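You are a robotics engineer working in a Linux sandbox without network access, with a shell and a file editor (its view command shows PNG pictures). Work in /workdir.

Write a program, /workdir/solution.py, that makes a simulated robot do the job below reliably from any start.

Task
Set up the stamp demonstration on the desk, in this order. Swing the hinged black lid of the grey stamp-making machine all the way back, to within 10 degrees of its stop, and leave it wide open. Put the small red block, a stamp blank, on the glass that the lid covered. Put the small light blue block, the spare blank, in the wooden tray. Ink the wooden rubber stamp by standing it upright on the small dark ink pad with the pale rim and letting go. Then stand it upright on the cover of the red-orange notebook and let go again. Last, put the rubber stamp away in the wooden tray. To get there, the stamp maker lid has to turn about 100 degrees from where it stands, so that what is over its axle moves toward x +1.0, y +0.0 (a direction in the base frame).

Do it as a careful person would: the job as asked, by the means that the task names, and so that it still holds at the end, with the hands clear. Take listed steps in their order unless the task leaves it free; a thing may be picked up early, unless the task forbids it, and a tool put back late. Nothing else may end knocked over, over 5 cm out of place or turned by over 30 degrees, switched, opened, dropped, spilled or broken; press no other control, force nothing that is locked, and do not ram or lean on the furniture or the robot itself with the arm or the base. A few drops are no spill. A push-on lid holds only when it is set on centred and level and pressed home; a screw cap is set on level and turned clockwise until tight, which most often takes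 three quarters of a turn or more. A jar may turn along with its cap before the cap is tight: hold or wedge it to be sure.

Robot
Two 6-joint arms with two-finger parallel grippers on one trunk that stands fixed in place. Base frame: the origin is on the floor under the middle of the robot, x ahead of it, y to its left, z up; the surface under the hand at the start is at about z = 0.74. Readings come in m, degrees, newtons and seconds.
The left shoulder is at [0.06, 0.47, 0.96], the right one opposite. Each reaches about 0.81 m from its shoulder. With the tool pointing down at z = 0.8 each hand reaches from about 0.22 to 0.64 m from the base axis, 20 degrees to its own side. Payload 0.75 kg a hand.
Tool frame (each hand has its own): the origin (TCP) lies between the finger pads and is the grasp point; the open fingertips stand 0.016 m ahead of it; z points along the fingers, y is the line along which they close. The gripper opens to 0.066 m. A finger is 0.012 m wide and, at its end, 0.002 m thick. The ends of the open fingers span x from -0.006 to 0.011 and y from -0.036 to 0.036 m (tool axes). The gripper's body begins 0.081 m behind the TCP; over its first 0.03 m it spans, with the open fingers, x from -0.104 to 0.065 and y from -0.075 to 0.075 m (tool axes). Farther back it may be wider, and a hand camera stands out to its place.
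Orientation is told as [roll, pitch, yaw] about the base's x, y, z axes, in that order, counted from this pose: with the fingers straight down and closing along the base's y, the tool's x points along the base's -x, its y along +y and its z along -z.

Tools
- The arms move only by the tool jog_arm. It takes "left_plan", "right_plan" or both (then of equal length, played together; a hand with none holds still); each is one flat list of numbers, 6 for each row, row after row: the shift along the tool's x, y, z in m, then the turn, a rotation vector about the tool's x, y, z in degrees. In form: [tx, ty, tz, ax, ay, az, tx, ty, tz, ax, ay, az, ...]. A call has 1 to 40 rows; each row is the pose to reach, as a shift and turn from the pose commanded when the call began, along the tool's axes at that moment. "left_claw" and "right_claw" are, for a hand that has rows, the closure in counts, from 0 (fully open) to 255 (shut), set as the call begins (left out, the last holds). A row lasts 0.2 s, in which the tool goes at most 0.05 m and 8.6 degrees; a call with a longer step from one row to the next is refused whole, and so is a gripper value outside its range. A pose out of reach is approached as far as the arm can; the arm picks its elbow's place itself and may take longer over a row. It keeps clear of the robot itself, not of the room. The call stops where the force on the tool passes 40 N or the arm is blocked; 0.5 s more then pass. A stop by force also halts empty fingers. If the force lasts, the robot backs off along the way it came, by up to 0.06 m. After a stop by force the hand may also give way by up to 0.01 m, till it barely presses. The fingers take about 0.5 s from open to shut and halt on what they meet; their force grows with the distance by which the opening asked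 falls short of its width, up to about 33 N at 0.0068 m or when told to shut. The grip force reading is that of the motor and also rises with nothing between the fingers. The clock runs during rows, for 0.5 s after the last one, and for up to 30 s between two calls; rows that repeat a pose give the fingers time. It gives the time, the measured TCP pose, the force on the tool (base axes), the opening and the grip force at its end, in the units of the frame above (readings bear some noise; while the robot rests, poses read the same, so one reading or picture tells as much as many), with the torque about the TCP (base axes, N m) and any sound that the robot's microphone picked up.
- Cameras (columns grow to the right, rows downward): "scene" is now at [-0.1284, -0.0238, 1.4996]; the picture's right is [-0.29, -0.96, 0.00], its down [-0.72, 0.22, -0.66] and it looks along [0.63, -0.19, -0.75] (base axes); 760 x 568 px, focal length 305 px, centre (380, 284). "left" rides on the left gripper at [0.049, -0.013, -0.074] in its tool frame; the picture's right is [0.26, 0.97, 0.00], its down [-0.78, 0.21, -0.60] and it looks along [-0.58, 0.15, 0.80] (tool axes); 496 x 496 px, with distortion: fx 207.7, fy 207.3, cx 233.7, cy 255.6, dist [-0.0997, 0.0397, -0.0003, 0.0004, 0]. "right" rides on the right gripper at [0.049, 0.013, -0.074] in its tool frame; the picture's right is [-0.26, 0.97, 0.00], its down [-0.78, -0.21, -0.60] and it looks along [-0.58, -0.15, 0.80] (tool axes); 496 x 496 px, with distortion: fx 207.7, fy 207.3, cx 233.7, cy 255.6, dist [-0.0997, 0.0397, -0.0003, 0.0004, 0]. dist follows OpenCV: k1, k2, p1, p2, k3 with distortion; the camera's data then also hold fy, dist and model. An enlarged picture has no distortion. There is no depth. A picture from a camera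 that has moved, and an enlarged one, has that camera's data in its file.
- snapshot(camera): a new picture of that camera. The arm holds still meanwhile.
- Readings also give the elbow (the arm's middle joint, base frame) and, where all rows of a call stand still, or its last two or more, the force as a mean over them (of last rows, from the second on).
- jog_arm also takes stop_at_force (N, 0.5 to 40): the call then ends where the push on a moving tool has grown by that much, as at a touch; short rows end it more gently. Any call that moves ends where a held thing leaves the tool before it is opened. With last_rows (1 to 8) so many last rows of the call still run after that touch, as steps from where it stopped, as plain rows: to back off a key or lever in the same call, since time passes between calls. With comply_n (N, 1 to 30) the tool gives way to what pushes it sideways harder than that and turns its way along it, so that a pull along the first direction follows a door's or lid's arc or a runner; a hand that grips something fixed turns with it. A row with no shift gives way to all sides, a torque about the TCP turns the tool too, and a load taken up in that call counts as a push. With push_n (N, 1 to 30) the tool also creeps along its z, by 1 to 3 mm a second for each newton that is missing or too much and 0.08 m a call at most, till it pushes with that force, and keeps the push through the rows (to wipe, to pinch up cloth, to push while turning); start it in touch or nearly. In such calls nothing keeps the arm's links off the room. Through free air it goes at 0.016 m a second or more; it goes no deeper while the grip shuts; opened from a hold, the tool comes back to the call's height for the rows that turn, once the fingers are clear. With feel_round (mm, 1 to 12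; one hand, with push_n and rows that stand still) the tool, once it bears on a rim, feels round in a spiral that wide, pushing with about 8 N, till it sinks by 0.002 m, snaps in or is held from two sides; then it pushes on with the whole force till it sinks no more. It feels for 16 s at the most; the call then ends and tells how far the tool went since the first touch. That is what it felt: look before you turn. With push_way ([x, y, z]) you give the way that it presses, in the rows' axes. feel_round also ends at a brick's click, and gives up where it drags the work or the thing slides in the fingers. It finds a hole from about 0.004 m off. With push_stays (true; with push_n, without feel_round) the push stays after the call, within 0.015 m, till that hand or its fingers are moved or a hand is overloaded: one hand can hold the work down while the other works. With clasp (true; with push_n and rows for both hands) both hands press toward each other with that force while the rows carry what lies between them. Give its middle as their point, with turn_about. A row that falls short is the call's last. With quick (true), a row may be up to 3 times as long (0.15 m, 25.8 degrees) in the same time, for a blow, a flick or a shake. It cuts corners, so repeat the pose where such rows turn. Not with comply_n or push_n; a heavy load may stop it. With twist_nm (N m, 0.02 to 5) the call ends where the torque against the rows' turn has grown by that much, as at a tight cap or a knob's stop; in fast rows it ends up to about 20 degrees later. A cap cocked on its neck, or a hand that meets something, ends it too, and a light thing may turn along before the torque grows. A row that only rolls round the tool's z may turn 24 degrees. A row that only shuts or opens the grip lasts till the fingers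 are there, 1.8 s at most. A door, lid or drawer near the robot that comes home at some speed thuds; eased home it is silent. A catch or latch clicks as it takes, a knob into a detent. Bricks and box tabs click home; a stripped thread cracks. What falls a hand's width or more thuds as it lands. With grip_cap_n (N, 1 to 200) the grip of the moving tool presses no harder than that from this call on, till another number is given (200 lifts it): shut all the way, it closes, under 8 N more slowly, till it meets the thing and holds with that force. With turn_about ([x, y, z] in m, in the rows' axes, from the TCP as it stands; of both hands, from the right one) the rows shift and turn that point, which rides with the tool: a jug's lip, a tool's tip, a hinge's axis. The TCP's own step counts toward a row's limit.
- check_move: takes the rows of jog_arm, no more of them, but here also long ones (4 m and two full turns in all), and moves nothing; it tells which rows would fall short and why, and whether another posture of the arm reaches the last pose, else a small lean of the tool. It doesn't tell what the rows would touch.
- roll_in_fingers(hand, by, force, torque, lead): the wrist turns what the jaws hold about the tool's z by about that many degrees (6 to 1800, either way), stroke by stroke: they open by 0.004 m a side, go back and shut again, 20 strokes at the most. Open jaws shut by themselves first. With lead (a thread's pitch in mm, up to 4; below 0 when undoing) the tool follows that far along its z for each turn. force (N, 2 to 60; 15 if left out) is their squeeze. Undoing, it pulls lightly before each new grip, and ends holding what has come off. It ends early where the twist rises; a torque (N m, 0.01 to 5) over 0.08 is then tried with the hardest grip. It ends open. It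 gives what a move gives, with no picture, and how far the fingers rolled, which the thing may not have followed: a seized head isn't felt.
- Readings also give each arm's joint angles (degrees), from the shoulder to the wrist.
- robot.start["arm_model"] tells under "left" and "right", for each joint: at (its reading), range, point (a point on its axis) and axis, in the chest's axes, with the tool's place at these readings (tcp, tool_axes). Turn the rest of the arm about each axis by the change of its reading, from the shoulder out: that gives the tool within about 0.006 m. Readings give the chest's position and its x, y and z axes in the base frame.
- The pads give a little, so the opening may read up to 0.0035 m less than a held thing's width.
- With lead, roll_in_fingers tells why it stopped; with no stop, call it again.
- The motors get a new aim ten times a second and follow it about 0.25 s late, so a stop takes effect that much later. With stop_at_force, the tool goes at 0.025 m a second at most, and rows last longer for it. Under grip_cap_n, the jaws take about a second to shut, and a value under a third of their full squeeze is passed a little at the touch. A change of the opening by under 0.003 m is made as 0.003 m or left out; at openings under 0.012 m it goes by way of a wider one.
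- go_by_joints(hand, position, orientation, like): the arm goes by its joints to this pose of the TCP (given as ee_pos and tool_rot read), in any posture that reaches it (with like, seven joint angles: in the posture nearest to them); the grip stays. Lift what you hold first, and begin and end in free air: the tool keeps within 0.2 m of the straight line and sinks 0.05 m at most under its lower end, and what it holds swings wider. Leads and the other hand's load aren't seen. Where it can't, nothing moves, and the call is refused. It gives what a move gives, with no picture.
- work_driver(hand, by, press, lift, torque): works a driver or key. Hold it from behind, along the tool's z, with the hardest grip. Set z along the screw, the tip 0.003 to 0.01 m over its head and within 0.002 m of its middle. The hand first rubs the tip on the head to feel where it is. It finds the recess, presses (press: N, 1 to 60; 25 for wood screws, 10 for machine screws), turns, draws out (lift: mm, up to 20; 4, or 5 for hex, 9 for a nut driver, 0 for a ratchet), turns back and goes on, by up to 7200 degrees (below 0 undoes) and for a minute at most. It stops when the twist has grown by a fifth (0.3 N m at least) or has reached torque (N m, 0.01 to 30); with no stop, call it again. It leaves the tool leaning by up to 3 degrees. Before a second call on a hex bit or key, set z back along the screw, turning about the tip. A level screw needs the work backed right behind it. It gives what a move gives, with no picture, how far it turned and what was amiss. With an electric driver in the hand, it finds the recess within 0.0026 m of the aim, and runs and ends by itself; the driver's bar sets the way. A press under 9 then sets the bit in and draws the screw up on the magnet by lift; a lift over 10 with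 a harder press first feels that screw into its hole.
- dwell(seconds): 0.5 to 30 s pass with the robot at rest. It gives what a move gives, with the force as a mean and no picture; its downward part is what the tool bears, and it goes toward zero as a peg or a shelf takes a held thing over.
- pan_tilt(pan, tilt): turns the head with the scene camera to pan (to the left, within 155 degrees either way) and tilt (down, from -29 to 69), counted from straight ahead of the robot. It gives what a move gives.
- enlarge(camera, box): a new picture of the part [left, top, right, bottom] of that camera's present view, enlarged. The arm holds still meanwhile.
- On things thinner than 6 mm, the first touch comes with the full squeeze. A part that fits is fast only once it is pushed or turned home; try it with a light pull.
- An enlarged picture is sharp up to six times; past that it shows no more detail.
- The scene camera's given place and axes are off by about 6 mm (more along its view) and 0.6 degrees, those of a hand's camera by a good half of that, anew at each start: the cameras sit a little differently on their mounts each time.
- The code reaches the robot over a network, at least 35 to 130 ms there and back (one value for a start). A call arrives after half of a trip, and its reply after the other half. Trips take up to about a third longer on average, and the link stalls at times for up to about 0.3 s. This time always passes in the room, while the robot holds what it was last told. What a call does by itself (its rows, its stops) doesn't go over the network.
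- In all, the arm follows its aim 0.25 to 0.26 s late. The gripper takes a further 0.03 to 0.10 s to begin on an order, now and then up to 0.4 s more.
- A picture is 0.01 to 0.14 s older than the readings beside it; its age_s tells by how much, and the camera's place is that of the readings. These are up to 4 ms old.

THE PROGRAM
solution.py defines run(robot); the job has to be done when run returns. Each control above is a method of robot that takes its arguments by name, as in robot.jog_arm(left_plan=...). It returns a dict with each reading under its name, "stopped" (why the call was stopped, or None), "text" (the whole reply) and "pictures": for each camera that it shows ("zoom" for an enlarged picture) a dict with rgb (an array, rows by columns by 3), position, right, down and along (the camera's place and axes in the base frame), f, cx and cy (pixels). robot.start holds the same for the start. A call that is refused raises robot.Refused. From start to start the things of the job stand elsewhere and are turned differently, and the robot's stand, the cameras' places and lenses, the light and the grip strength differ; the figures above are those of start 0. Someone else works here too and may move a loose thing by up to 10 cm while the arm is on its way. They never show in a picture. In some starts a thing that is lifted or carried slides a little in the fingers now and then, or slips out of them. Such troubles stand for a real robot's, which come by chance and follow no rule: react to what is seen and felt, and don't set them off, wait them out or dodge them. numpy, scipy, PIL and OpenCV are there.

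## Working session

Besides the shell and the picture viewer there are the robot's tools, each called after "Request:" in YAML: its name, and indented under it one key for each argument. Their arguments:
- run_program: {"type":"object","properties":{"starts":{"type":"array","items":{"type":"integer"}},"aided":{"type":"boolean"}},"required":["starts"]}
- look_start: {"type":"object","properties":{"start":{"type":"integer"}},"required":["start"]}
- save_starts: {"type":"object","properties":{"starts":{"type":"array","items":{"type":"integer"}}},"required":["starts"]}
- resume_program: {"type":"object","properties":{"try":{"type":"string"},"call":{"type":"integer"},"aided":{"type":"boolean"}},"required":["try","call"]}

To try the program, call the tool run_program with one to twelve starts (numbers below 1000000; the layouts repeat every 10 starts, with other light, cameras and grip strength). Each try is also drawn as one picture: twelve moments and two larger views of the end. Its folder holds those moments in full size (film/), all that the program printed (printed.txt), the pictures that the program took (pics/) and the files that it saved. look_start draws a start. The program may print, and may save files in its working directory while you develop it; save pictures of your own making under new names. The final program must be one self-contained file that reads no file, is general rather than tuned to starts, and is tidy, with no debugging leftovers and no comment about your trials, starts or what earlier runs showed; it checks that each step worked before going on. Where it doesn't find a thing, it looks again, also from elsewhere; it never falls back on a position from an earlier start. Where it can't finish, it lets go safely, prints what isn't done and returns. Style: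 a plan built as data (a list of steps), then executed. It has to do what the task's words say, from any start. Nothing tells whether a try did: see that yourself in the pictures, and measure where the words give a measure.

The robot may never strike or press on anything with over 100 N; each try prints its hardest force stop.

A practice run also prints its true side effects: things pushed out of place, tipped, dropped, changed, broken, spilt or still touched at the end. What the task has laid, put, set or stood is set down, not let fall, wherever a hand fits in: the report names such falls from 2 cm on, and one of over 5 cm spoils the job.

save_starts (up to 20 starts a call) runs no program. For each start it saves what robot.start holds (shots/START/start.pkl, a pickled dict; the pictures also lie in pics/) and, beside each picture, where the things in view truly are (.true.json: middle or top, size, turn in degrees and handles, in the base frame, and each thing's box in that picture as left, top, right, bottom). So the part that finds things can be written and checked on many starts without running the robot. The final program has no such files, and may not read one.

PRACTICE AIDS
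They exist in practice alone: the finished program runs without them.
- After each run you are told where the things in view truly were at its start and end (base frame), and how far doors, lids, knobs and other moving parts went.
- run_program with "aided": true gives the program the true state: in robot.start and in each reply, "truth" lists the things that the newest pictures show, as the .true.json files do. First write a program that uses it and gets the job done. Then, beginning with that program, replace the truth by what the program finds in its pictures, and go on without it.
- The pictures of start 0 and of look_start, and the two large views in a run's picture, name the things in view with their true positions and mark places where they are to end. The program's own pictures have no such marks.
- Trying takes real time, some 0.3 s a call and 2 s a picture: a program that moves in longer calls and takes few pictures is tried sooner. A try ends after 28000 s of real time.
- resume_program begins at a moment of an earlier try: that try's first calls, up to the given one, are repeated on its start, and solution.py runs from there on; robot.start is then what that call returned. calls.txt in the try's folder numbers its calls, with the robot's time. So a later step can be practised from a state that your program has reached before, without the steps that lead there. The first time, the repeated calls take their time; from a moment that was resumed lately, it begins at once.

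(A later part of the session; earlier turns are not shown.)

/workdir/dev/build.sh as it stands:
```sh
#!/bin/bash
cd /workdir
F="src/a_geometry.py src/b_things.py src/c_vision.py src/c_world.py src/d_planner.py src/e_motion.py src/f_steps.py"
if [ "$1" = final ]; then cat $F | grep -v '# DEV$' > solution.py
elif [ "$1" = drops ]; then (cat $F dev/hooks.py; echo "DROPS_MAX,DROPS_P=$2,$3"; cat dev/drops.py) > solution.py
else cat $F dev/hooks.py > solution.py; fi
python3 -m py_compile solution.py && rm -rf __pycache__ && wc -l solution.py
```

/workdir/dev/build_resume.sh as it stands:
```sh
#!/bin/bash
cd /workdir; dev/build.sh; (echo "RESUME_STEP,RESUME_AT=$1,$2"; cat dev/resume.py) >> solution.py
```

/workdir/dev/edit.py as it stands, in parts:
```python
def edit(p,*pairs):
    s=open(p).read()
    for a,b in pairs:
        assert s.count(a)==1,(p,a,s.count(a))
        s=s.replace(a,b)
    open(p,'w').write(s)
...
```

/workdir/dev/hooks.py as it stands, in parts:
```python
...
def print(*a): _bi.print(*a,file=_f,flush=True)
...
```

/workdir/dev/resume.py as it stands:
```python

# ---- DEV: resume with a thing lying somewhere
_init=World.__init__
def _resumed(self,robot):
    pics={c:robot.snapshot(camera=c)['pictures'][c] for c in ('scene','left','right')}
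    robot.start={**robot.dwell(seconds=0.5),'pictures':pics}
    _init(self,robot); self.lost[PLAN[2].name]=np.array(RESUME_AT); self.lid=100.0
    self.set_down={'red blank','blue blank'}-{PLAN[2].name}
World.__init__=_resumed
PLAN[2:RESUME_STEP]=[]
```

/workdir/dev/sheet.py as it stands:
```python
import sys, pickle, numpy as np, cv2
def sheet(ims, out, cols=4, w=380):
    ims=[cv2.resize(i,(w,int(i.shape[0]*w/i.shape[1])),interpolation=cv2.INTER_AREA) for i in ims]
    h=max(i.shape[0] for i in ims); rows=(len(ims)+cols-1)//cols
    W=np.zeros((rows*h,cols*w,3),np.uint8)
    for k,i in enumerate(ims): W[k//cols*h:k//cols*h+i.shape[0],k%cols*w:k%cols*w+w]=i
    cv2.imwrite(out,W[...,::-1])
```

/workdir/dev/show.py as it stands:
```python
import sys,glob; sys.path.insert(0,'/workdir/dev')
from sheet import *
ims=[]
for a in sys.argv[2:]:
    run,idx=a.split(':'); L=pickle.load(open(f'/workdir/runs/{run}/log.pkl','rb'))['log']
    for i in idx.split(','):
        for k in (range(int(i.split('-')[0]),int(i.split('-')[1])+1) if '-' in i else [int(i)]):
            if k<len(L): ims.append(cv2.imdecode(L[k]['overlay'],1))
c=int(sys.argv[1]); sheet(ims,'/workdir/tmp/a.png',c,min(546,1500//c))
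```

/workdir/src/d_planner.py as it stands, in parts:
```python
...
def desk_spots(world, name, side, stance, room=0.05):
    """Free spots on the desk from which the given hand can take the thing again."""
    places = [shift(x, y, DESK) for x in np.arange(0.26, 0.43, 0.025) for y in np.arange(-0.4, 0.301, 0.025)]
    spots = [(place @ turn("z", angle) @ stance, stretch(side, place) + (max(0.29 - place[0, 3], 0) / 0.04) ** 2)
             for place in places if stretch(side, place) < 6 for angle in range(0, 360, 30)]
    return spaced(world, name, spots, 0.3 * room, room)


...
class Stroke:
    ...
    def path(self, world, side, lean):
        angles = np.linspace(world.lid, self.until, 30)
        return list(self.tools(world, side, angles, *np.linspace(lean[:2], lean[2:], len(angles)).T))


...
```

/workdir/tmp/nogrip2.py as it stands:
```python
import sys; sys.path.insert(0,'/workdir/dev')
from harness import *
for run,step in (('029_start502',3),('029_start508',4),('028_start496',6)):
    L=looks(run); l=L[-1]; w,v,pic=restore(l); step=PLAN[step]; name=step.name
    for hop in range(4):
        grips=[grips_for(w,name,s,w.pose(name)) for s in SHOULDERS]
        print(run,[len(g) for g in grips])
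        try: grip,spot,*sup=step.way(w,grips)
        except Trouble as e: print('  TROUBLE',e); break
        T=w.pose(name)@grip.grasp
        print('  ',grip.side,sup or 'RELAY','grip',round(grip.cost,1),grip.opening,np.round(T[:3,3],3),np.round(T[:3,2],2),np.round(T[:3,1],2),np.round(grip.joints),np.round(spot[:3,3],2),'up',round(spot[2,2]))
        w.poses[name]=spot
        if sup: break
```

Request:
resume_program:
  try: "029_start508"
  call: 195
  aided: true

```text
start 508: the program ran to its end; ended at 636 s after 201 calls; force stops 0; side effects: none; picture: runs/030_start508/film.png
truly, at the start (base frame, m): stamp maker lid middle [0.571, -0.13, 0.872], turned to -0.0 degrees (shut 0.0, open 100.0); self-inking stamp blank middle [0.483, -0.287, 0.759], turned -41.0 degrees; self-inking stamp blank middle [0.622, -0.457, 0.759], turned 152.0 degrees; finished work tray middle [0.521, 0.121, 0.752], turned 176.0 degrees; rubber stamp middle [0.379, -0.344, 0.777], turned -115.0 degrees; ink pad middle [0.283, 0.08, 0.747], turned 150.0 degrees; pocket notebook middle [0.338, -0.175, 0.744], turned -84.0 degrees; flash key of the stamp maker middle [0.48, -0.218, 0.835], slid to -0.0 (shut 0.0, open 0.004); order clipboard middle [0.39, 0.39, 0.744], turned -90.0 degrees
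truly, at the end (base frame, m): stamp maker lid middle [0.657, -0.13, 0.983], turned to 97.1 degrees (shut 0.0, open 100.0); self-inking stamp blank middle [0.581, -0.128, 0.851], turned 179.0 degrees; stamp maker glass top [0.58, -0.13, 0.832], turned -90.0 degrees; self-inking stamp blank middle [0.48, 0.123, 0.764], turned -94.0 degrees; finished work tray middle [0.522, 0.12, 0.752], turned 176.0 degrees; rubber stamp middle [0.563, 0.118, 0.782], turned -174.0 degrees; ink pad middle [0.283, 0.077, 0.747], turned 150.0 degrees; pocket notebook middle [0.338, -0.174, 0.744], turned -84.0 degrees; order clipboard middle [0.39, 0.39, 0.744], turned -90.0 degrees; flash key of the stamp maker middle [0.48, -0.218, 0.835], slid to -0.0 (shut 0.0, open 0.004); invitation sample album middle [0.402, 0.765, 0.762], turned -98.0 degrees
truly, parts that move: stamp maker lid turns from 0 (shut) to 100 (open) degrees: -0 at the start, -0 to 97.1 on the way, 97.1 at the end; flash key of the stamp maker slides from 0 (shut) to 4 (open) mm: -0 at the start, -0 to -0 on the way, -0 at the end; stamp maker power switch turns from -25 (shut) to 25 (open) degrees: -25 at the start, -25 to -25 on the way, -25 at the end
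looks 93 real 501s
rubber h-2/19 t92 rubber h0/-1 t0 rubber h3/2 t1 rubber h2/2 t1 rubber h-0/-3 t1
```

```bash
cd /workdir && dev/build_resume.sh 3 '(0.48,-0.08,0.76)'
```

```text
1986 solution.py
```

Request:
resume_program:
  try: "029_start502"
  call: 145
  aided: true

```text
start 502: the program ran to its end; ended at 454 s after 87 calls; force stops 0; side effects: stamp blank was dropped, not set down; picture: runs/031_start502/film.png
truly, at the start (base frame, m): stamp maker lid middle [0.571, -0.08, 0.872], turned to -0.0 degrees (shut 0.0, open 100.0); self-inking stamp blank middle [0.597, -0.251, 0.759], turned 104.0 degrees; self-inking stamp blank middle [0.702, -0.328, 0.759], turned -106.0 degrees; finished work tray middle [0.521, 0.149, 0.752], turned 34.0 degrees; rubber stamp middle [0.42, -0.266, 0.777], turned 179.0 degrees; ink pad middle [0.352, 0.031, 0.747], turned -73.0 degrees; pocket notebook middle [0.265, -0.134, 0.744], turned 44.0 degrees; flash key of the stamp maker middle [0.48, -0.168, 0.835], slid to -0.0 (shut 0.0, open 0.004); order clipboard middle [0.39, 0.44, 0.744], turned -90.0 degrees
truly, at the end (base frame, m): stamp maker lid middle [0.654, -0.08, 0.983], turned to 95.8 degrees (shut 0.0, open 100.0); self-inking stamp blank middle [0.583, -0.079, 0.851], turned 0.0 degrees; stamp maker glass top [0.58, -0.08, 0.832], turned -90.0 degrees; self-inking stamp blank middle [0.525, -0.078, 0.848], turned -90.0 degrees; finished work tray middle [0.521, 0.149, 0.752], turned 34.0 degrees; rubber stamp middle [0.42, -0.266, 0.777], turned 179.0 degrees; ink pad middle [0.352, 0.031, 0.747], turned -73.0 degrees; pocket notebook middle [0.265, -0.134, 0.744], turned 44.0 degrees; order clipboard middle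 [0.39, 0.44, 0.744], turned -90.0 degrees; flash key of the stamp maker middle [0.48, -0.168, 0.835], slid to -0.0 (shut 0.0, open 0.004)
truly, parts that move: stamp maker lid turns from 0 (shut) to 100 (open) degrees: -0 at the start, -0 to 95.8 on the way, 95.8 at the end; flash key of the stamp maker slides from 0 (shut) to 4 (open) mm: -0 at the start, -0 to -0 on the way, -0 at the end; stamp maker power switch turns from -25 (shut) to 25 (open) degrees: -25 at the start, -25 to -25 on the way, -25 at the end
looks 50 real 230s

put the blue blank in the tray: no arm can take the blue blank there
put the blue blank in the tray: no arm can take the blue blank there
put the blue blank in the tray: no arm can take the blue blank there
put the blue blank in the tray: no arm can take the blue blank there
put the blue blank in the tray: no arm can take the blue blank there
put the blue blank in the tray: no arm can take the blue blank there
put the blue blank in the tray: no arm can take the blue blank there
put the blue blank in the tray: no arm can take the blue blank there
put the blue blank in the tray: no arm can take the blue blank there
put the blue blank in the tray: no arm can take the blue blank there
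not done: put the blue blank in the tray
not done: put the rubber stamp on the ink pad
not done: put the rubber stamp on the notebook
not done: put the rubber stamp in the tray
```

```bash
cd /workdir && dev/build_resume.sh 6 '(0.5,0.13,0.76)'
```

```text
1986 solution.py
```

Request:
resume_program:
  try: "028_start496"
  call: 277
  aided: true

```text
start 496: the program ran to its end; ended at 626 s after 128 calls; force stops 1, the hardest at 40 N; side effects: none; picture: runs/032_start496/film.png
truly, at the start (base frame, m): stamp maker lid middle [0.571, -0.13, 0.872], turned to -0.0 degrees (shut 0.0, open 100.0); self-inking stamp blank middle [0.45, -0.461, 0.759], turned 47.0 degrees; self-inking stamp blank middle [0.638, -0.461, 0.759], turned -45.0 degrees; finished work tray middle [0.532, 0.189, 0.752], turned 4.0 degrees; rubber stamp middle [0.426, -0.327, 0.777], turned -118.0 degrees; ink pad middle [0.383, -0.051, 0.747], turned 153.0 degrees; pocket notebook middle [0.274, -0.268, 0.744], turned -68.0 degrees; flash key of the stamp maker middle [0.48, -0.218, 0.835], slid to -0.0 (shut 0.0, open 0.004); order clipboard middle [0.39, 0.39, 0.744], turned -90.0 degrees
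truly, at the end (base frame, m): stamp maker lid middle [0.659, -0.13, 0.983], turned to 98.6 degrees (shut 0.0, open 100.0); self-inking stamp blank middle [0.58, -0.13, 0.851], turned 180.0 degrees; stamp maker glass top [0.58, -0.13, 0.832], turned -90.0 degrees; self-inking stamp blank middle [0.492, 0.186, 0.764], turned 94.0 degrees; finished work tray middle [0.532, 0.189, 0.752], turned 4.0 degrees; rubber stamp middle [0.574, 0.191, 0.782], turned 4.0 degrees; ink pad middle [0.383, -0.051, 0.747], turned 153.0 degrees; pocket notebook middle [0.274, -0.268, 0.744], turned -68.0 degrees; order clipboard middle [0.391, 0.39, 0.744], turned -90.0 degrees; flash key of the stamp maker middle [0.48, -0.218, 0.835], slid to -0.0 (shut 0.0, open 0.004); invitation sample album middle [0.402, 0.765, 0.762], turned -98.0 degrees
truly, parts that move: stamp maker lid turns from 0 (shut) to 100 (open) degrees: -0 at the start, -0 to 98.6 on the way, 98.6 at the end; flash key of the stamp maker slides from 0 (shut) to 4 (open) mm: -0 at the start, -0 to -0 on the way, -0 at the end; stamp maker power switch turns from -25 (shut) to 25 (open) degrees: -25 at the start, -25 to -25 on the way, -25 at the end
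looks 59 real 454s
rubber h8/29 t90 rubber h1/-1 t0
```

```bash
cd /workdir && grep -n -B12 -A8 -i -E "force|stopped" runs/032_start496/log.txt | grep -v -E "tray: true|stamp maker: true|ink pad: true|notebook: true|blank: true" | sed -E 's/(note|tray|stam|red |blue|ink )\*?:[^ ]+ ?//g' | cut -c1-190 | head -40
```

```text
153-      l t=573.8 n=3 p=[0.283 0.277 0.776] lag=[1.4 1.7 4.6] 0.8 gap=0.021 q=[-55.  35. 109.  22.  73.  23.] 
154-  [37] left ('rubber stamp',) 0.1s rubb:0.95/0.8/0
155-         rubber stamp: true [0.311, 0.299, 0.77] yaw 88.0 tilt 90 foot 0.752 err [-0.5  2.2  2.4] 2 tilt~93
156-      l t=575.2 n=3 p=[0.282 0.277 0.77 ] lag=[-0.   5.8 11.2] 1.5 gap=0.0209 q=[-55.  36. 109.  23.  73.  22.] 
157-      l t=576.2 n=2 p=[0.282 0.277 0.77 ] lag=[ 0.6  5.4 14.9] 1.7 gap=0.0209 q=[-55.  36. 109.  23.  73.  22.] 
158-      down 0.2 left 10.7
159-      l t=577.1 n=2 p=[0.283 0.277 0.768] lag=[ 1.1  5.1 16.8] 1.8 gap=0.0209 q=[-55.  37. 109.  23.  72.  22.] 
160-      down 2.0 left 8.7
161-      l t=578.1 n=2 p=[0.284 0.277 0.764] lag=[ 1.9  4.5 16.8] 1.8 gap=0.0209 q=[-55.  37. 109.  23.  72.  21.] 
162-      down 3.9 left 4.8
163-      l t=579.1 n=2 p=[0.284 0.276 0.761] lag=[ 2.1  3.7 16.8] 1.9 gap=0.0209 q=[-56.  38. 109.  23.  72.  21.] 
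164-      down 3.8 left 1.0
165:      l t=580.0 n=2 p=[0.284 0.276 0.761] lag=[ 2.2  3.4 21. ] 2.0 gap=0.0209 q=[-56.  38. 109.  23.  72.  21.] stopped in row 2 (left hand): the force on the tool passed its limit at 40
166-      down -0.3 left 1.3
167-  [38] left ('rubber stamp',) 0.1s rubb:0.69/0.9/19 rubb~:0.88/0.9/1
168-         rubber stamp: true [0.312, 0.299, 0.765] yaw 89.0 tilt 90 foot 0.748 err [-0.2  2.5  2.3] 1 tilt~93
169-RELEASE rubber h8/29 t90
170-      l t=581.8 n=4 p=[0.284 0.276 0.761] lag=[-0.1 -0.   0.2] 0.2 gap=0.0659 q=[-56.  38. 109.  23.  72.  21.] 
171-      l t=584.1 n=9 p=[0.283 0.26  0.835] lag=[-1.7  6.2 -9. ] 1.6 gap=0.0659 q=[-57.  29. 105.  21.  84.  25.] 
172-  [39] left ('rubber stamp',) 0.1s rubb:0.87/0.9/3
173-         rubber stamp: true [0.314, 0.299, 0.764] yaw 89.0 tilt 93 foot 0.745 err [-0.9  3.4 -7.6] 0 tilt~93
```

```bash
cd /workdir && python3 - <<'EOF'
import json,glob,collections
seen=collections.defaultdict(set)
for f in glob.glob('shots/*/pics/*.true.json'):
    for t in json.load(open(f))['things']:
        if any(k in t['name'] for k in ('blank','tray','rubber','ink pad','notebook','stamp maker')): continue
        seen[t['name']].add((tuple(round(v,2) for v in t.get('centre',t.get('top',[]))),tuple(t.get('size',[])),t.get('yaw')))
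for k,v in seen.items(): print(k,sorted(v))
EOF
python3 dev/show.py 2 032_start496:1,39
```

```text
order clipboard [((0.34, 0.44, 0.74), (0.24, 0.3, 0.008), -90.0), ((0.39, 0.39, 0.74), (0.24, 0.3, 0.008), -90.0), ((0.39, 0.44, 0.74), (0.24, 0.3, 0.008), -90.0)]
```

View /workdir/runs/032_start496/film.png

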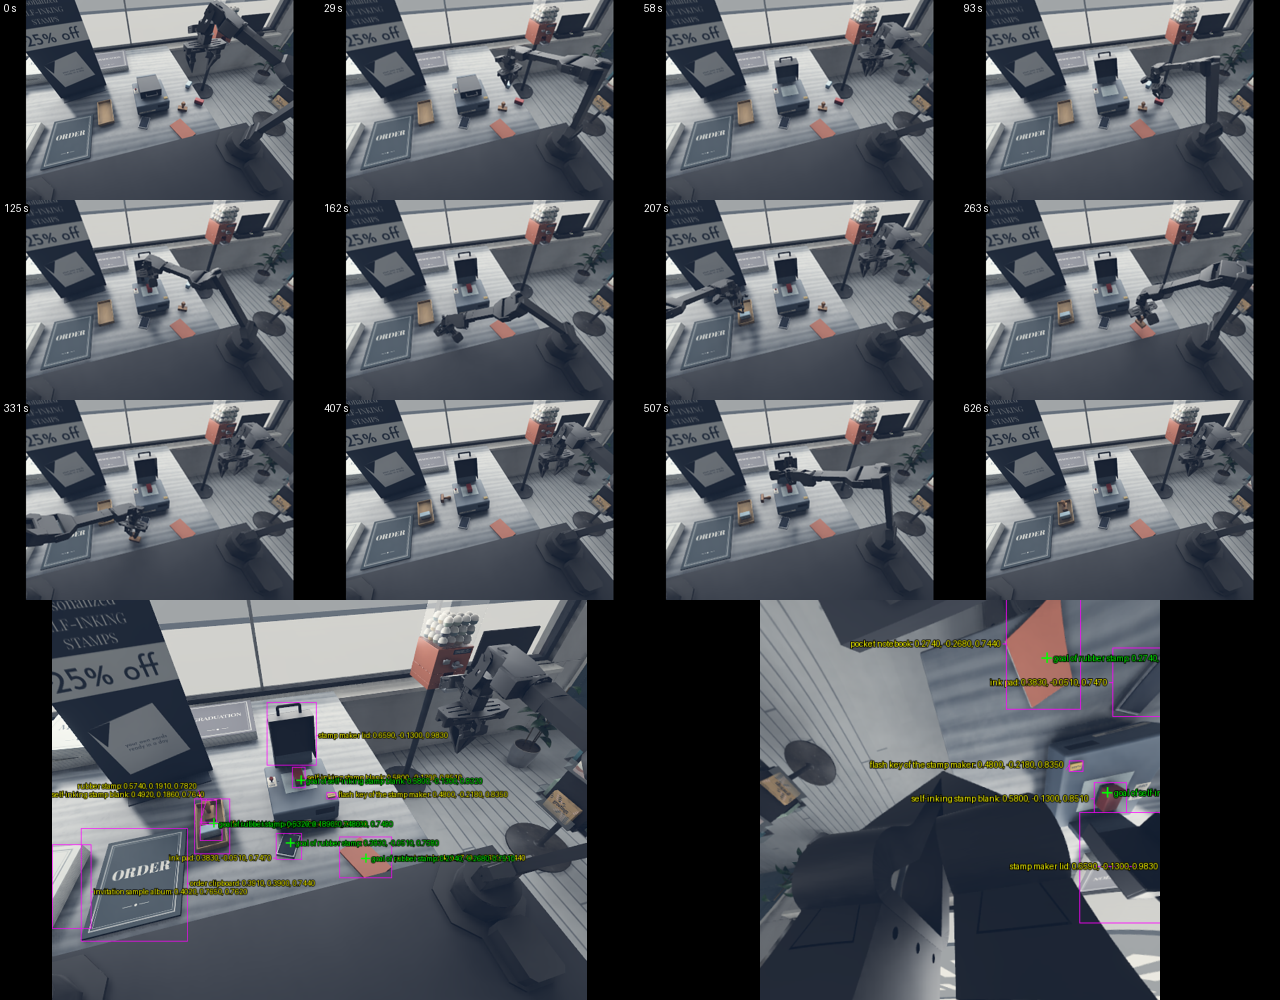

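```bash
cd /workdir && python3 - <<'EOF'
import sys; sys.path.insert(0,'dev')
from edit import *
edit('src/d_planner.py',('np.arange(-0.4, 0.301, 0.025)','np.arange(-0.4, 0.201, 0.025)'))
EOF
python3 dev/fake.py 0 1 2 3 4 5 6 7 8 9 > tmp/fake_new.txt; diff <(sed -E 's/ [0-9.]+s$//' tmp/fake_old.txt) <(sed -E 's/ [0-9.]+s$//' tmp/fake_new.txt); grep RELAY tmp/fake_new.txt; python3 tmp/nogrip2.py | cut -c1-150;  dev/build.sh drops 1 '{"red blank":0.2,"blue blank":0.2,"rubber stamp":0.45}'
```

```text
   blue b right RELAY grip 0.4 land 0.2 0.066 tilt 30 lean 0 [0.29 0.13] 1.0s
   blue b right RELAY grip 0.2 land 0.1 0.066 tilt 20 lean 0 [0.29 0.05] 1.0s
   rubber right RELAY grip 0.2 land 0.1 0.066 tilt 10 lean 0 [0.31 0.05] 0.7s
   blue b right RELAY grip 2.2 land 0.7 0.066 tilt 41 lean 8 [0.29 0.15] 0.9s
   blue b right RELAY grip 0.1 land 0.1 0.066 tilt 10 lean 0 [0.31 0.  ] 1.0s
   blue b right RELAY grip 1.1 land 0.1 0.066 tilt 20 lean 0 [0.29 0.05] 0.9s
   blue b right RELAY grip 0.4 land 0.1 0.066 tilt 30 lean 0 [0.34 0.08] 1.1s
   blue b right RELAY grip 0.2 land 0.1 0.066 tilt 10 lean 0 [0.31 0.05] 1.1s
   rubber right RELAY grip 0.1 land 0.1 0.066 tilt 0 lean 0 [0.29 0.  ] 0.9s
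   blue b right RELAY grip 0.8 land 0.1 0.066 tilt 20 lean 0 [0.34 0.03] 1.0s
   blue b right RELAY grip 0.2 land 0.1 0.066 tilt 10 lean 0 [ 0.29 -0.02] 1.0s
   blue b right RELAY grip 2.4 land 0.2 0.066 tilt 41 lean 8 [0.29 0.05] 0.9s
029_start502 [3, 6]
   left ['tray'] grip 35.7 0.046 [ 0.525 -0.08   0.857] [ 0.42 -0.7  -0.57] [-0.88 -0.17 -0.44] [ -47.   55.   56.  -36.   17. -106.] [0.55 0.15 0.76]
029_start508 [9, 20]
   right RELAY grip 5.5 0.066 [ 0.249 -0.03   0.764] [-0.45  0.24 -0.86] [0.41 0.91 0.04] [55. 45. 86. 36. 59. 57.] [ 0.33 -0.34  0.76] up 0
029_start508 [0, 65]
   right RELAY grip 2.8 0.066 [ 0.299 -0.393  0.761] [ 0.27  0.47 -0.84] [ 0.87 -0.5  -0.  ] [ -5.  18. 155. 104.  31.  12.] [ 0.29 -0.05  0.74] up 1
029_start508 [145, 195]
   right ['ink pad'] grip 0.1 0.066 [ 0.285 -0.05   0.798] [-0.15 -0.09 -0.98] [-0.5   0.87  0.  ] [60. 42. 78.  5. 69. 27.] [0.28 0.08 0.75] up 1
028_start496 [4, 0]
   left RELAY grip 9.2 0.066 [0.604 0.073 0.763] [ 0.76 -0.01 -0.65] [0.06 1.   0.06] [-45.  64.  56.  60.  38. -82.] [0.3  0.07 0.76] up 0
028_start496 [50, 16]
   left RELAY grip 4.3 0.066 [0.274 0.118 0.761] [ 0.03 -0.05 -1.  ] [0.87 0.5  0.  ] [-59.  31. 108.  -0.  38.   1.] [0.31 0.09 0.76] up 0
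028_start496 [72, 0]
   left ['tray'] grip 1.4 0.066 [0.31  0.146 0.761] [ 0.   -0.68 -0.73] [-1.  0. -0.] [ -37.   31.  128. -102.   34.  -31.] [0.57 0.2  0.75] up 1
2007 solution.py
```

Request:
run_program:
  starts: [510,511,512,513,514,515,516,517,518,519]
  aided: true

```text
start 510: the program ran to its end; ended at 356 s after 248 calls; force stops 0; side effects: none; picture: runs/033_start510/film.png
truly, at the start (base frame, m): stamp maker lid middle [0.571, -0.13, 0.872], turned to -0.0 degrees (shut 0.0, open 100.0); self-inking stamp blank middle [0.465, -0.306, 0.759], turned 7.0 degrees; self-inking stamp blank middle [0.641, -0.313, 0.759], turned 49.0 degrees; finished work tray middle [0.531, 0.137, 0.752], turned -152.0 degrees; rubber stamp middle [0.375, -0.398, 0.777], turned -167.0 degrees; ink pad middle [0.31, -0.011, 0.747], turned 114.0 degrees; pocket notebook middle [0.276, -0.224, 0.744], turned -179.0 degrees; flash key of the stamp maker middle [0.48, -0.218, 0.835], slid to -0.0 (shut 0.0, open 0.004); order clipboard middle [0.39, 0.39, 0.744], turned -90.0 degrees
truly, at the end (base frame, m): stamp maker lid middle [0.658, -0.13, 0.983], turned to 98.1 degrees (shut 0.0, open 100.0); self-inking stamp blank middle [0.58, -0.133, 0.851], turned 0.0 degrees; stamp maker glass top [0.58, -0.13, 0.832], turned -90.0 degrees; self-inking stamp blank middle [0.498, 0.117, 0.764], turned 117.0 degrees; finished work tray middle [0.532, 0.136, 0.752], turned -153.0 degrees; rubber stamp middle [0.57, 0.153, 0.782], turned -163.0 degrees; ink pad middle [0.309, -0.012, 0.747], turned 115.0 degrees; pocket notebook middle [0.276, -0.225, 0.744], turned -179.0 degrees; order clipboard middle [0.39, 0.39, 0.744], turned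 -90.0 degrees; flash key of the stamp maker middle [0.48, -0.218, 0.835], slid to -0.0 (shut 0.0, open 0.004); invitation sample album middle [0.402, 0.765, 0.762], turned -98.0 degrees
truly, parts that move: stamp maker lid turns from 0 (shut) to 100 (open) degrees: -0 at the start, -0 to 98.1 on the way, 98.1 at the end; flash key of the stamp maker slides from 0 (shut) to 4 (open) mm: -0 at the start, -0 to -0 on the way, -0 at the end; stamp maker power switch turns from -25 (shut) to 25 (open) degrees: -25 at the start, -25 to -25 on the way, -25 at the end
looks 112 real 630s
red bl h-0/-1 t1 blue b h0/-1 t0 blue b h-1/-0 t0 rubber h3/3 t0 rubber h2/1 t2 rubber h-0/-1 t2
DROP rubber stamp [ 0.29 -0.16  0.8 ]
put the rubber stamp on the notebook: the rubber stamp slipped out of the fingers

start 511: the program ran to its end; ended at 410 s after 281 calls; force stops 0; side effects: none; picture: runs/033_start511/film.png
truly, at the start (base frame, m): stamp maker lid middle [0.521, -0.08, 0.872], turned to -0.0 degrees (shut 0.0, open 100.0); self-inking stamp blank middle [0.387, -0.251, 0.759], turned 168.0 degrees; self-inking stamp blank middle [0.562, -0.242, 0.759], turned -77.0 degrees; finished work tray middle [0.537, 0.138, 0.752], turned 175.0 degrees; rubber stamp middle [0.304, -0.282, 0.777], turned -23.0 degrees; ink pad middle [0.235, 0.229, 0.747], turned -15.0 degrees; pocket notebook middle [0.301, -0.114, 0.744], turned -31.0 degrees; flash key of the stamp maker middle [0.43, -0.168, 0.835], slid to -0.0 (shut 0.0, open 0.004); order clipboard middle [0.34, 0.44, 0.744], turned -90.0 degrees; stamp maker power switch middle [0.54, 0.012, 0.85], turned to -25.0 degrees (shut -25.0, open 25.0); stamp maker middle [0.52, -0.08, 0.815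], turned -90.0 degrees
truly, at the end (base frame, m): stamp maker lid middle [0.609, -0.08, 0.983], turned to 98.4 degrees (shut 0.0, open 100.0); self-inking stamp blank middle [0.531, -0.077, 0.851], turned -1.0 degrees; stamp maker glass top [0.53, -0.08, 0.832], turned -90.0 degrees; self-inking stamp blank middle [0.496, 0.138, 0.764], turned -95.0 degrees; finished work tray middle [0.537, 0.138, 0.752], turned 176.0 degrees; rubber stamp middle [0.577, 0.134, 0.782], turned 166.0 degrees; ink pad middle [0.235, 0.229, 0.747], turned -15.0 degrees; pocket notebook middle [0.301, -0.115, 0.744], turned -31.0 degrees; order clipboard middle [0.34, 0.44, 0.744], turned -90.0 degrees; flash key of the stamp maker middle [0.43, -0.168, 0.835], slid to -0.0 (shut 0.0, open 0.004)
truly, parts that move: stamp maker lid turns from 0 (shut) to 100 (open) degrees: -0 at the start, -0 to 98.4 on the way, 98.4 at the end; flash key of the stamp maker slides from 0 (shut) to 4 (open) mm: -0 at the start, -0 to -0 on the way, -0 at the end; stamp maker power switch turns from -25 (shut) to 25 (open) degrees: -25 at the start, -25 to -25 on the way, -25 at the end
looks 127 real 774s
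red bl h-0/0 t2 blue b h0/1 t1 blue b h-0/1 t1 rubber h0/-0 t0 rubber h1/2 t0 rubber h1/3 t1 rubber h0/-1 t1
DROP rubber stamp [ 0.3  -0.09  0.81]
put the rubber stamp in the tray: the rubber stamp slipped out of the fingers

start 512: the program ran to its end; ended at 577 s after 351 calls; force stops 0; side effects: none; picture: runs/033_start512/film.png
truly, at the start (base frame, m): stamp maker lid middle [0.571, -0.08, 0.872], turned to -0.0 degrees (shut 0.0, open 100.0); self-inking stamp blank middle [0.597, -0.251, 0.759], turned 104.0 degrees; self-inking stamp blank middle [0.702, -0.328, 0.759], turned -106.0 degrees; finished work tray middle [0.521, 0.149, 0.752], turned 33.0 degrees; rubber stamp middle [0.42, -0.266, 0.777], turned 179.0 degrees; ink pad middle [0.352, 0.031, 0.747], turned -73.0 degrees; pocket notebook middle [0.265, -0.134, 0.744], turned 43.0 degrees; flash key of the stamp maker middle [0.48, -0.168, 0.835], slid to -0.0 (shut 0.0, open 0.004); order clipboard middle [0.39, 0.44, 0.744], turned -90.0 degrees
truly, at the end (base frame, m): stamp maker lid middle [0.656, -0.08, 0.983], turned to 97.0 degrees (shut 0.0, open 100.0); self-inking stamp blank middle [0.58, -0.08, 0.851], turned 0.0 degrees; stamp maker glass top [0.58, -0.08, 0.832], turned -90.0 degrees; self-inking stamp blank middle [0.499, 0.129, 0.764], turned -63.0 degrees; finished work tray middle [0.522, 0.155, 0.752], turned 32.0 degrees; rubber stamp middle [0.553, 0.174, 0.782], turned 22.0 degrees; ink pad middle [0.341, 0.022, 0.747], turned -76.0 degrees; pocket notebook middle [0.265, -0.133, 0.744], turned 43.0 degrees; order clipboard middle [0.39, 0.44, 0.744], turned -90.0 degrees; flash key of the stamp maker middle [0.48, -0.168, 0.835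], slid to -0.0 (shut 0.0, open 0.004)
truly, parts that move: stamp maker lid turns from 0 (shut) to 100 (open) degrees: -0 at the start, -0 to 97 on the way, 97 at the end; flash key of the stamp maker slides from 0 (shut) to 4 (open) mm: -0 at the start, -0 to -0 on the way, -0 at the end; stamp maker power switch turns from -25 (shut) to 25 (open) degrees: -25 at the start, -25 to -25 on the way, -25 at the end
looks 159 real 1020s
red bl h0/-0 t0 red bl h-0/-1 t2 blue b h2/25 t1 rubber h4/5 t2 rubber h1/2 t1 rubber h1/1 t4
put the blue blank in the tray: the blue blank has been moved
DROP blue blank [ 0.44 -0.01  0.92]
put the blue blank in the tray: the blue blank slipped out of the fingers
put the blue blank in the tray: the blue blank has been moved
put the blue blank in the tray: the blue blank has been moved
put the blue blank in the tray: the blue blank slipped out of the fingers
put the blue blank in the tray: the blue blank has been moved
put the blue blank in the tray: the blue blank is no longer where it was
put the blue blank in the tray: the blue blank has been moved

start 513: the program ran to its end; ended at 475 s after 247 calls; force stops 0; side effects: none; picture: runs/033_start513/film.png
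truly, at the start (base frame, m): stamp maker lid middle [0.521, -0.08, 0.872], turned to -0.0 degrees (shut 0.0, open 100.0); self-inking stamp blank middle [0.46, -0.319, 0.759], turned 108.0 degrees; self-inking stamp blank middle [0.617, -0.315, 0.759], turned 8.0 degrees; finished work tray middle [0.56, 0.21, 0.752], turned 93.0 degrees; rubber stamp middle [0.387, -0.354, 0.777], turned -127.0 degrees; ink pad middle [0.219, 0.068, 0.747], turned 103.0 degrees; pocket notebook middle [0.227, -0.146, 0.744], turned -19.0 degrees; flash key of the stamp maker middle [0.43, -0.168, 0.835], slid to -0.0 (shut 0.0, open 0.004); order clipboard middle [0.34, 0.44, 0.744], turned -90.0 degrees
truly, at the end (base frame, m): stamp maker lid middle [0.609, -0.08, 0.983], turned to 98.7 degrees (shut 0.0, open 100.0); self-inking stamp blank middle [0.527, -0.078, 0.851], turned -180.0 degrees; stamp maker glass top [0.53, -0.08, 0.832], turned -90.0 degrees; self-inking stamp blank middle [0.557, 0.25, 0.764], turned -178.0 degrees; finished work tray middle [0.561, 0.21, 0.752], turned 92.0 degrees; rubber stamp middle [0.562, 0.17, 0.782], turned -88.0 degrees; ink pad middle [0.219, 0.069, 0.747], turned 103.0 degrees; pocket notebook middle [0.227, -0.144, 0.744], turned -19.0 degrees; order clipboard middle [0.34, 0.44, 0.744], turned -90.0 degrees; flash key of the stamp maker middle [0.43, -0.168, 0.835], slid to -0.0 (shut 0.0, open 0.004); stamp offer sign middle [0.76, 0.402, 1.05], turned -78.0 degrees
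truly, parts that move: stamp maker lid turns from 0 (shut) to 100 (open) degrees: -0 at the start, -0 to 98.7 on the way, 98.7 at the end; flash key of the stamp maker slides from 0 (shut) to 4 (open) mm: -0 at the start, -0 to -0 on the way, -0 at the end; stamp maker power switch turns from -25 (shut) to 25 (open) degrees: -25 at the start, -25 to -25 on the way, -25 at the end
looks 111 real 919s
red bl h-0/0 t1 blue b h0/1 t0 blue b h1/1 t1 rubber h4/5 t0 rubber h2/2 t1 rubber h0/-2 t0
DROP rubber stamp [ 0.34 -0.14  0.81]
put the rubber stamp on the ink pad: the rubber stamp slipped out of the fingers

start 514: the program ran to its end; ended at 318 s after 225 calls; force stops 0; side effects: none; picture: runs/033_start514/film.png
truly, at the start (base frame, m): stamp maker lid middle [0.571, -0.13, 0.872], turned to -0.0 degrees (shut 0.0, open 100.0); self-inking stamp blank middle [0.518, -0.432, 0.759], turned 162.0 degrees; self-inking stamp blank middle [0.651, -0.359, 0.759], turned 82.0 degrees; finished work tray middle [0.567, 0.144, 0.752], turned 7.0 degrees; rubber stamp middle [0.423, -0.454, 0.777], turned -162.0 degrees; ink pad middle [0.343, -0.048, 0.747], turned -136.0 degrees; pocket notebook middle [0.287, -0.187, 0.744], turned 115.0 degrees; flash key of the stamp maker middle [0.48, -0.218, 0.835], slid to -0.0 (shut 0.0, open 0.004); order clipboard middle [0.39, 0.39, 0.744], turned -90.0 degrees
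truly, at the end (base frame, m): stamp maker lid middle [0.658, -0.13, 0.983], turned to 97.7 degrees (shut 0.0, open 100.0); self-inking stamp blank middle [0.582, -0.127, 0.851], turned 0.0 degrees; stamp maker glass top [0.58, -0.13, 0.832], turned -90.0 degrees; self-inking stamp blank middle [0.53, 0.139, 0.764], turned 98.0 degrees; finished work tray middle [0.569, 0.143, 0.752], turned 7.0 degrees; rubber stamp middle [0.608, 0.148, 0.782], turned -162.0 degrees; ink pad middle [0.344, -0.047, 0.747], turned -136.0 degrees; pocket notebook middle [0.288, -0.187, 0.744], turned 115.0 degrees; order clipboard middle [0.39, 0.39, 0.744], turned -90.0 degrees; flash key of the stamp maker middle [0.48, -0.218, 0.835], slid to -0.0 (shut 0.0, open 0.004); invitation sample album middle [0.402, 0.765, 0.762], turned -98.0 degrees
truly, parts that move: stamp maker lid turns from 0 (shut) to 100 (open) degrees: -0 at the start, -0 to 97.7 on the way, 97.7 at the end; flash key of the stamp maker slides from 0 (shut) to 4 (open) mm: -0 at the start, -0 to -0 on the way, -0 at the end; stamp maker power switch turns from -25 (shut) to 25 (open) degrees: -25 at the start, -25 to -25 on the way, -25 at the end
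looks 104 real 549s
red bl h-0/-1 t3 blue b h0/-3 t0 blue b h0/-1 t2 rubber h3/3 t1 rubber h3/1 t0 rubber h1/-0 t1

start 515: the program ran to its end; ended at 621 s after 272 calls; force stops 0; side effects: stamp tipped; stamp was dropped, not set down; picture: runs/033_start515/film.png
truly, at the start (base frame, m): stamp maker lid middle [0.571, -0.08, 0.872], turned to -0.0 degrees (shut 0.0, open 100.0); self-inking stamp blank middle [0.631, -0.289, 0.759], turned 171.0 degrees; self-inking stamp blank middle [0.673, -0.372, 0.759], turned -134.0 degrees; finished work tray middle [0.515, 0.129, 0.752], turned -163.0 degrees; rubber stamp middle [0.426, -0.341, 0.777], turned -152.0 degrees; ink pad middle [0.229, 0.086, 0.747], turned 102.0 degrees; pocket notebook middle [0.337, -0.094, 0.744], turned 132.0 degrees; flash key of the stamp maker middle [0.48, -0.168, 0.835], slid to -0.0 (shut 0.0, open 0.004); order clipboard middle [0.39, 0.44, 0.744], turned -90.0 degrees
truly, at the end (base frame, m): stamp maker lid middle [0.66, -0.08, 0.983], turned to 99.5 degrees (shut 0.0, open 100.0); self-inking stamp blank middle [0.582, -0.081, 0.851], turned -179.0 degrees; stamp maker glass top [0.58, -0.08, 0.832], turned -90.0 degrees; self-inking stamp blank middle [0.478, 0.117, 0.764], turned -73.0 degrees; finished work tray middle [0.515, 0.129, 0.752], turned -163.0 degrees; rubber stamp middle [0.222, -0.083, 0.764], turned 66.0 degrees; ink pad middle [0.23, 0.086, 0.747], turned 102.0 degrees; pocket notebook middle [0.337, -0.094, 0.744], turned 132.0 degrees; order clipboard middle [0.39, 0.44, 0.744], turned -90.0 degrees; flash key of the stamp maker middle [0.48, -0.168, 0.835], slid to -0.0 (shut 0.0, open 0.004)
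truly, parts that move: stamp maker lid turns from 0 (shut) to 100 (open) degrees: -0 at the start, -0 to 99.5 on the way, 99.5 at the end; flash key of the stamp maker slides from 0 (shut) to 4 (open) mm: -0 at the start, -0 to -0 on the way, -0 at the end; stamp maker power switch turns from -25 (shut) to 25 (open) degrees: -25 at the start, -25 to -25 on the way, -25 at the end
looks 128 real 1186s
red bl h-0/-2 t2 blue b h0/2 t3 blue b h-0/0 t2 rubber h1/3 t3
e rubber stamp on the notebook: no arm can take the rubber stamp there
put the rubber stamp on the notebook: no arm can take the rubber stamp there
put the rubber stamp on the notebook: no arm can take the rubber stamp there
put the rubber stamp on the notebook: no arm can take the rubber stamp there
SHORT right row 2 (row 2: the arm would meet the robot's body; short by 0.01 m and 0.0 degrees)
put the rubber stamp on the notebook: the hand met something on its way to the rubber stamp
SHORT right row 2 (row 2: the arm would meet the robot's body; short by 0.012 m and 1.0 degrees)
put the rubber stamp on the notebook: the hand met something on its way to the rubber stamp
put the rubber stamp on the notebook: no arm can take the rubber stamp there
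put the rubber stamp on the notebook: no arm can take the rubber stamp there
put the rubber stamp on the notebook: no arm can take the rubber stamp there
not done: put the rubber stamp on the notebook
not done: put the rubber stamp in the tray

start 516: the program ran to its end; ended at 333 s after 196 calls; force stops 0; side effects: stamp on the floor; picture: runs/033_start516/film.png
truly, at the start (base frame, m): stamp maker lid middle [0.571, -0.13, 0.872], turned to -0.0 degrees (shut 0.0, open 100.0); self-inking stamp blank middle [0.45, -0.461, 0.759], turned 47.0 degrees; self-inking stamp blank middle [0.638, -0.461, 0.759], turned -45.0 degrees; finished work tray middle [0.532, 0.189, 0.752], turned 4.0 degrees; rubber stamp middle [0.426, -0.327, 0.777], turned -118.0 degrees; ink pad middle [0.383, -0.051, 0.747], turned 153.0 degrees; pocket notebook middle [0.274, -0.268, 0.744], turned -68.0 degrees; flash key of the stamp maker middle [0.48, -0.218, 0.835], slid to -0.0 (shut 0.0, open 0.004); order clipboard middle [0.39, 0.39, 0.744], turned -90.0 degrees
truly, at the end (base frame, m): stamp maker lid middle [0.661, -0.13, 0.983], turned to 99.8 degrees (shut 0.0, open 100.0); self-inking stamp blank middle [0.583, -0.129, 0.851], turned -180.0 degrees; stamp maker glass top [0.58, -0.13, 0.832], turned -90.0 degrees; self-inking stamp blank middle [0.492, 0.186, 0.764], turned 95.0 degrees; finished work tray middle [0.532, 0.189, 0.752], turned 4.0 degrees; rubber stamp middle [0.188, 0.212, 0.037], turned -20.0 degrees; ink pad middle [0.383, -0.051, 0.747], turned 153.0 degrees; pocket notebook middle [0.274, -0.268, 0.744], turned -68.0 degrees; order clipboard middle [0.39, 0.39, 0.744], turned -90.0 degrees; flash key of the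 stamp maker middle [0.48, -0.218, 0.835], slid to -0.0 (shut 0.0, open 0.004); invitation sample album middle [0.402, 0.765, 0.762], turned -98.0 degrees
truly, parts that move: stamp maker lid turns from 0 (shut) to 100 (open) degrees: -0 at the start, -0 to 99.8 on the way, 99.8 at the end; flash key of the stamp maker slides from 0 (shut) to 4 (open) mm: -0 at the start, -0 to -0 on the way, -0 at the end; stamp maker power switch turns from -25 (shut) to 25 (open) degrees: -25 at the start, -25 to -25 on the way, -25 at the end
looks 87 real 581s
red bl h-0/-2 t2 blue b h0/-0 t3 blue b h-1/1 t1 rubber h3/31 t102
put the red blank on the glass: the red blank has been moved
DROP rubber stamp [ 0.37 -0.05  0.82]
put the rubber stamp on the ink pad: the rubber stamp slipped out of the fingers
put the rubber stamp on the ink pad: no arm can take the rubber stamp there
put the rubber stamp on the ink pad: no arm can take the rubber stamp there
put the rubber stamp on the ink pad: no arm can take the rubber stamp there
put the rubber stamp on the ink pad: no arm can take the rubber stamp there
put the rubber stamp on the ink pad: no arm can take the rubber stamp there
put the rubber stamp on the ink pad: no arm can take the rubber stamp there
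put the rubber stamp on the ink pad: no arm can take the rubber stamp there
put the rubber stamp on the ink pad: no arm can take the rubber stamp there
put the rubber stamp on the ink pad: no arm can take the rubber stamp there
not done: put the rubber stamp on the ink pad
not done: put the rubber stamp on the notebook
not done: put the rubber stamp in the tray

start 517: the program ran to its end; ended at 406 s after 254 calls; force stops 0; side effects: none; picture: runs/033_start517/film.png
truly, at the start (base frame, m): stamp maker lid middle [0.571, -0.13, 0.872], turned to -0.0 degrees (shut 0.0, open 100.0); self-inking stamp blank middle [0.477, -0.441, 0.759], turned 43.0 degrees; self-inking stamp blank middle [0.487, -0.297, 0.759], turned 51.0 degrees; finished work tray middle [0.504, 0.116, 0.752], turned -19.0 degrees; rubber stamp middle [0.36, -0.369, 0.777], turned -6.0 degrees; ink pad middle [0.25, 0.142, 0.747], turned -87.0 degrees; pocket notebook middle [0.283, -0.21, 0.744], turned -90.0 degrees; flash key of the stamp maker middle [0.48, -0.218, 0.835], slid to -0.0 (shut 0.0, open 0.004); order clipboard middle [0.39, 0.39, 0.744], turned -90.0 degrees
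truly, at the end (base frame, m): stamp maker lid middle [0.661, -0.13, 0.983], turned to 100.0 degrees (shut 0.0, open 100.0); self-inking stamp blank middle [0.585, -0.129, 0.851], turned 179.0 degrees; stamp maker glass top [0.58, -0.13, 0.832], turned -90.0 degrees; self-inking stamp blank middle [0.467, 0.128, 0.764], turned 71.0 degrees; finished work tray middle [0.505, 0.115, 0.752], turned -19.0 degrees; rubber stamp middle [0.543, 0.103, 0.782], turned 172.0 degrees; ink pad middle [0.251, 0.144, 0.747], turned -87.0 degrees; pocket notebook middle [0.283, -0.209, 0.744], turned -90.0 degrees; order clipboard middle [0.39, 0.39, 0.744], turned -90.0 degrees; flash key of the stamp maker middle [0.48, -0.218, 0.835], slid to -0.0 (shut 0.0, open 0.004); invitation sample album middle [0.402, 0.765, 0.762], turned -98.0 degrees
truly, parts that move: stamp maker lid turns from 0 (shut) to 100 (open) degrees: -0 at the start, -0 to 100 on the way, 100 at the end; flash key of the stamp maker slides from 0 (shut) to 4 (open) mm: -0 at the start, -0 to -0 on the way, -0 at the end; stamp maker power switch turns from -25 (shut) to 25 (open) degrees: -25 at the start, -25 to -25 on the way, -25 at the end
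looks 114 real 765s
red bl h2/1 t4 blue b h0/-2 t0 blue b h-0/0 t2 rubber h5/5 t1 rubber h2/1 t1 rubber h-0/-0 t1
DROP rubber stamp [0.26 0.11 0.81]
put the rubber stamp on the ink pad: the rubber stamp slipped out of the fingers

start 518: the program ran to its end; ended at 482 s after 322 calls; force stops 0; side effects: none; picture: runs/033_start518/film.png
truly, at the start (base frame, m): stamp maker lid middle [0.571, -0.13, 0.872], turned to -0.0 degrees (shut 0.0, open 100.0); self-inking stamp blank middle [0.483, -0.287, 0.759], turned -41.0 degrees; self-inking stamp blank middle [0.622, -0.457, 0.759], turned 152.0 degrees; finished work tray middle [0.521, 0.121, 0.752], turned 176.0 degrees; rubber stamp middle [0.379, -0.344, 0.777], turned -115.0 degrees; ink pad middle [0.283, 0.08, 0.747], turned 150.0 degrees; pocket notebook middle [0.338, -0.175, 0.744], turned -84.0 degrees; flash key of the stamp maker middle [0.48, -0.218, 0.835], slid to -0.0 (shut 0.0, open 0.004); order clipboard middle [0.39, 0.39, 0.744], turned -90.0 degrees
truly, at the end (base frame, m): stamp maker lid middle [0.661, -0.13, 0.983], turned to 100.0 degrees (shut 0.0, open 100.0); self-inking stamp blank middle [0.581, -0.133, 0.851], turned 179.0 degrees; stamp maker glass top [0.58, -0.13, 0.832], turned -90.0 degrees; self-inking stamp blank middle [0.484, 0.121, 0.764], turned -95.0 degrees; finished work tray middle [0.522, 0.12, 0.752], turned 176.0 degrees; rubber stamp middle [0.561, 0.118, 0.782], turned -174.0 degrees; ink pad middle [0.283, 0.077, 0.747], turned 150.0 degrees; pocket notebook middle [0.338, -0.174, 0.744], turned -84.0 degrees; order clipboard middle [0.39, 0.39, 0.744], turned -90.0 degrees; flash key of the stamp maker middle [0.48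, -0.218, 0.835], slid to -0.0 (shut 0.0, open 0.004); invitation sample album middle [0.402, 0.765, 0.762], turned -98.0 degrees
truly, parts that move: stamp maker lid turns from 0 (shut) to 100 (open) degrees: -0 at the start, -0 to 100 on the way, 100 at the end; flash key of the stamp maker slides from 0 (shut) to 4 (open) mm: -0 at the start, -0 to -0 on the way, -0 at the end; stamp maker power switch turns from -25 (shut) to 25 (open) degrees: -25 at the start, -25 to -25 on the way, -25 at the end
looks 145 real 890s
red bl h-0/-2 t1 blue b h0/1 t2 blue b h-1/1 t1 rubber h-2/17 t92 rubber h0/2 t1 rubber h1/1 t1 rubber h1/2 t1 rubber h0/-1 t1
put the blue blank in the tray: the blue blank has been moved
DROP rubber stamp [0.27 0.02 0.81]
put the rubber stamp on the ink pad: the rubber stamp slipped out of the fingers

start 519: the program ran to its end; ended at 1376 s after 543 calls; force stops 0; side effects: stamp tipped; picture: runs/033_start519/film.png
truly, at the start (base frame, m): stamp maker lid middle [0.521, -0.08, 0.872], turned to -0.0 degrees (shut 0.0, open 100.0); self-inking stamp blank middle [0.481, -0.236, 0.759], turned -134.0 degrees; self-inking stamp blank middle [0.712, -0.305, 0.759], turned 70.0 degrees; finished work tray middle [0.513, 0.16, 0.752], turned 96.0 degrees; rubber stamp middle [0.399, -0.277, 0.777], turned -41.0 degrees; ink pad middle [0.322, 0.165, 0.747], turned 70.0 degrees; pocket notebook middle [0.285, -0.113, 0.744], turned -175.0 degrees; flash key of the stamp maker middle [0.43, -0.168, 0.835], slid to -0.0 (shut 0.0, open 0.004); order clipboard middle [0.34, 0.44, 0.744], turned -90.0 degrees
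truly, at the end (base frame, m): stamp maker lid middle [0.608, -0.08, 0.983], turned to 98.2 degrees (shut 0.0, open 100.0); self-inking stamp blank middle [0.53, -0.08, 0.851], turned 180.0 degrees; stamp maker glass top [0.53, -0.08, 0.832], turned -90.0 degrees; self-inking stamp blank middle [0.511, 0.199, 0.764], turned 7.0 degrees; finished work tray middle [0.514, 0.159, 0.752], turned 96.0 degrees; rubber stamp middle [0.365, -0.116, 0.774], turned -97.0 degrees; ink pad middle [0.322, 0.165, 0.747], turned 70.0 degrees; pocket notebook middle [0.285, -0.113, 0.744], turned -175.0 degrees; order clipboard middle [0.34, 0.44, 0.744], turned -90.0 degrees; flash key of the stamp maker middle [0.43, -0.168, 0.835], slid to -0.0 (shut 0.0, open 0.004); stamp offer sign middle [0.76, 0.402, 1.05], turned -78.0 degrees
truly, parts that move: stamp maker lid turns from 0 (shut) to 100 (open) degrees: -0 at the start, -0 to 98.2 on the way, 98.2 at the end; flash key of the stamp maker slides from 0 (shut) to 4 (open) mm: -0 at the start, -0 to -0 on the way, -0 at the end; stamp maker power switch turns from -25 (shut) to 25 (open) degrees: -25 at the start, -25 to -25 on the way, -25 at the end
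looks 273 real 2319s
red bl h-0/-0 t3 blue b h0/1 t0 blue b h1/-1 t1
tray: the blue blank slipped out of the fingers
DROP rubber stamp [ 0.32 -0.1   0.8 ]
put the rubber stamp on the ink pad: the rubber stamp slipped out of the fingers
put the rubber stamp on the ink pad: no arm can take the rubber stamp there
put the rubber stamp on the ink pad: the rubber stamp is not to be seen
put the rubber stamp on the ink pad: the rubber stamp is no longer where it was
put the rubber stamp on the ink pad: the rubber stamp is no longer where it was
put the rubber stamp on the ink pad: the rubber stamp is no longer where it was
put the rubber stamp on the ink pad: the rubber stamp is no longer where it was
put the rubber stamp on the ink pad: the rubber stamp has been moved
put the rubber stamp on the ink pad: the rubber stamp is no longer where it was
put the rubber stamp on the ink pad: the rubber stamp is no longer where it was
not done: put the rubber stamp on the ink pad
not done: put the rubber stamp on the notebook
not done: put the rubber stamp in the tray
```

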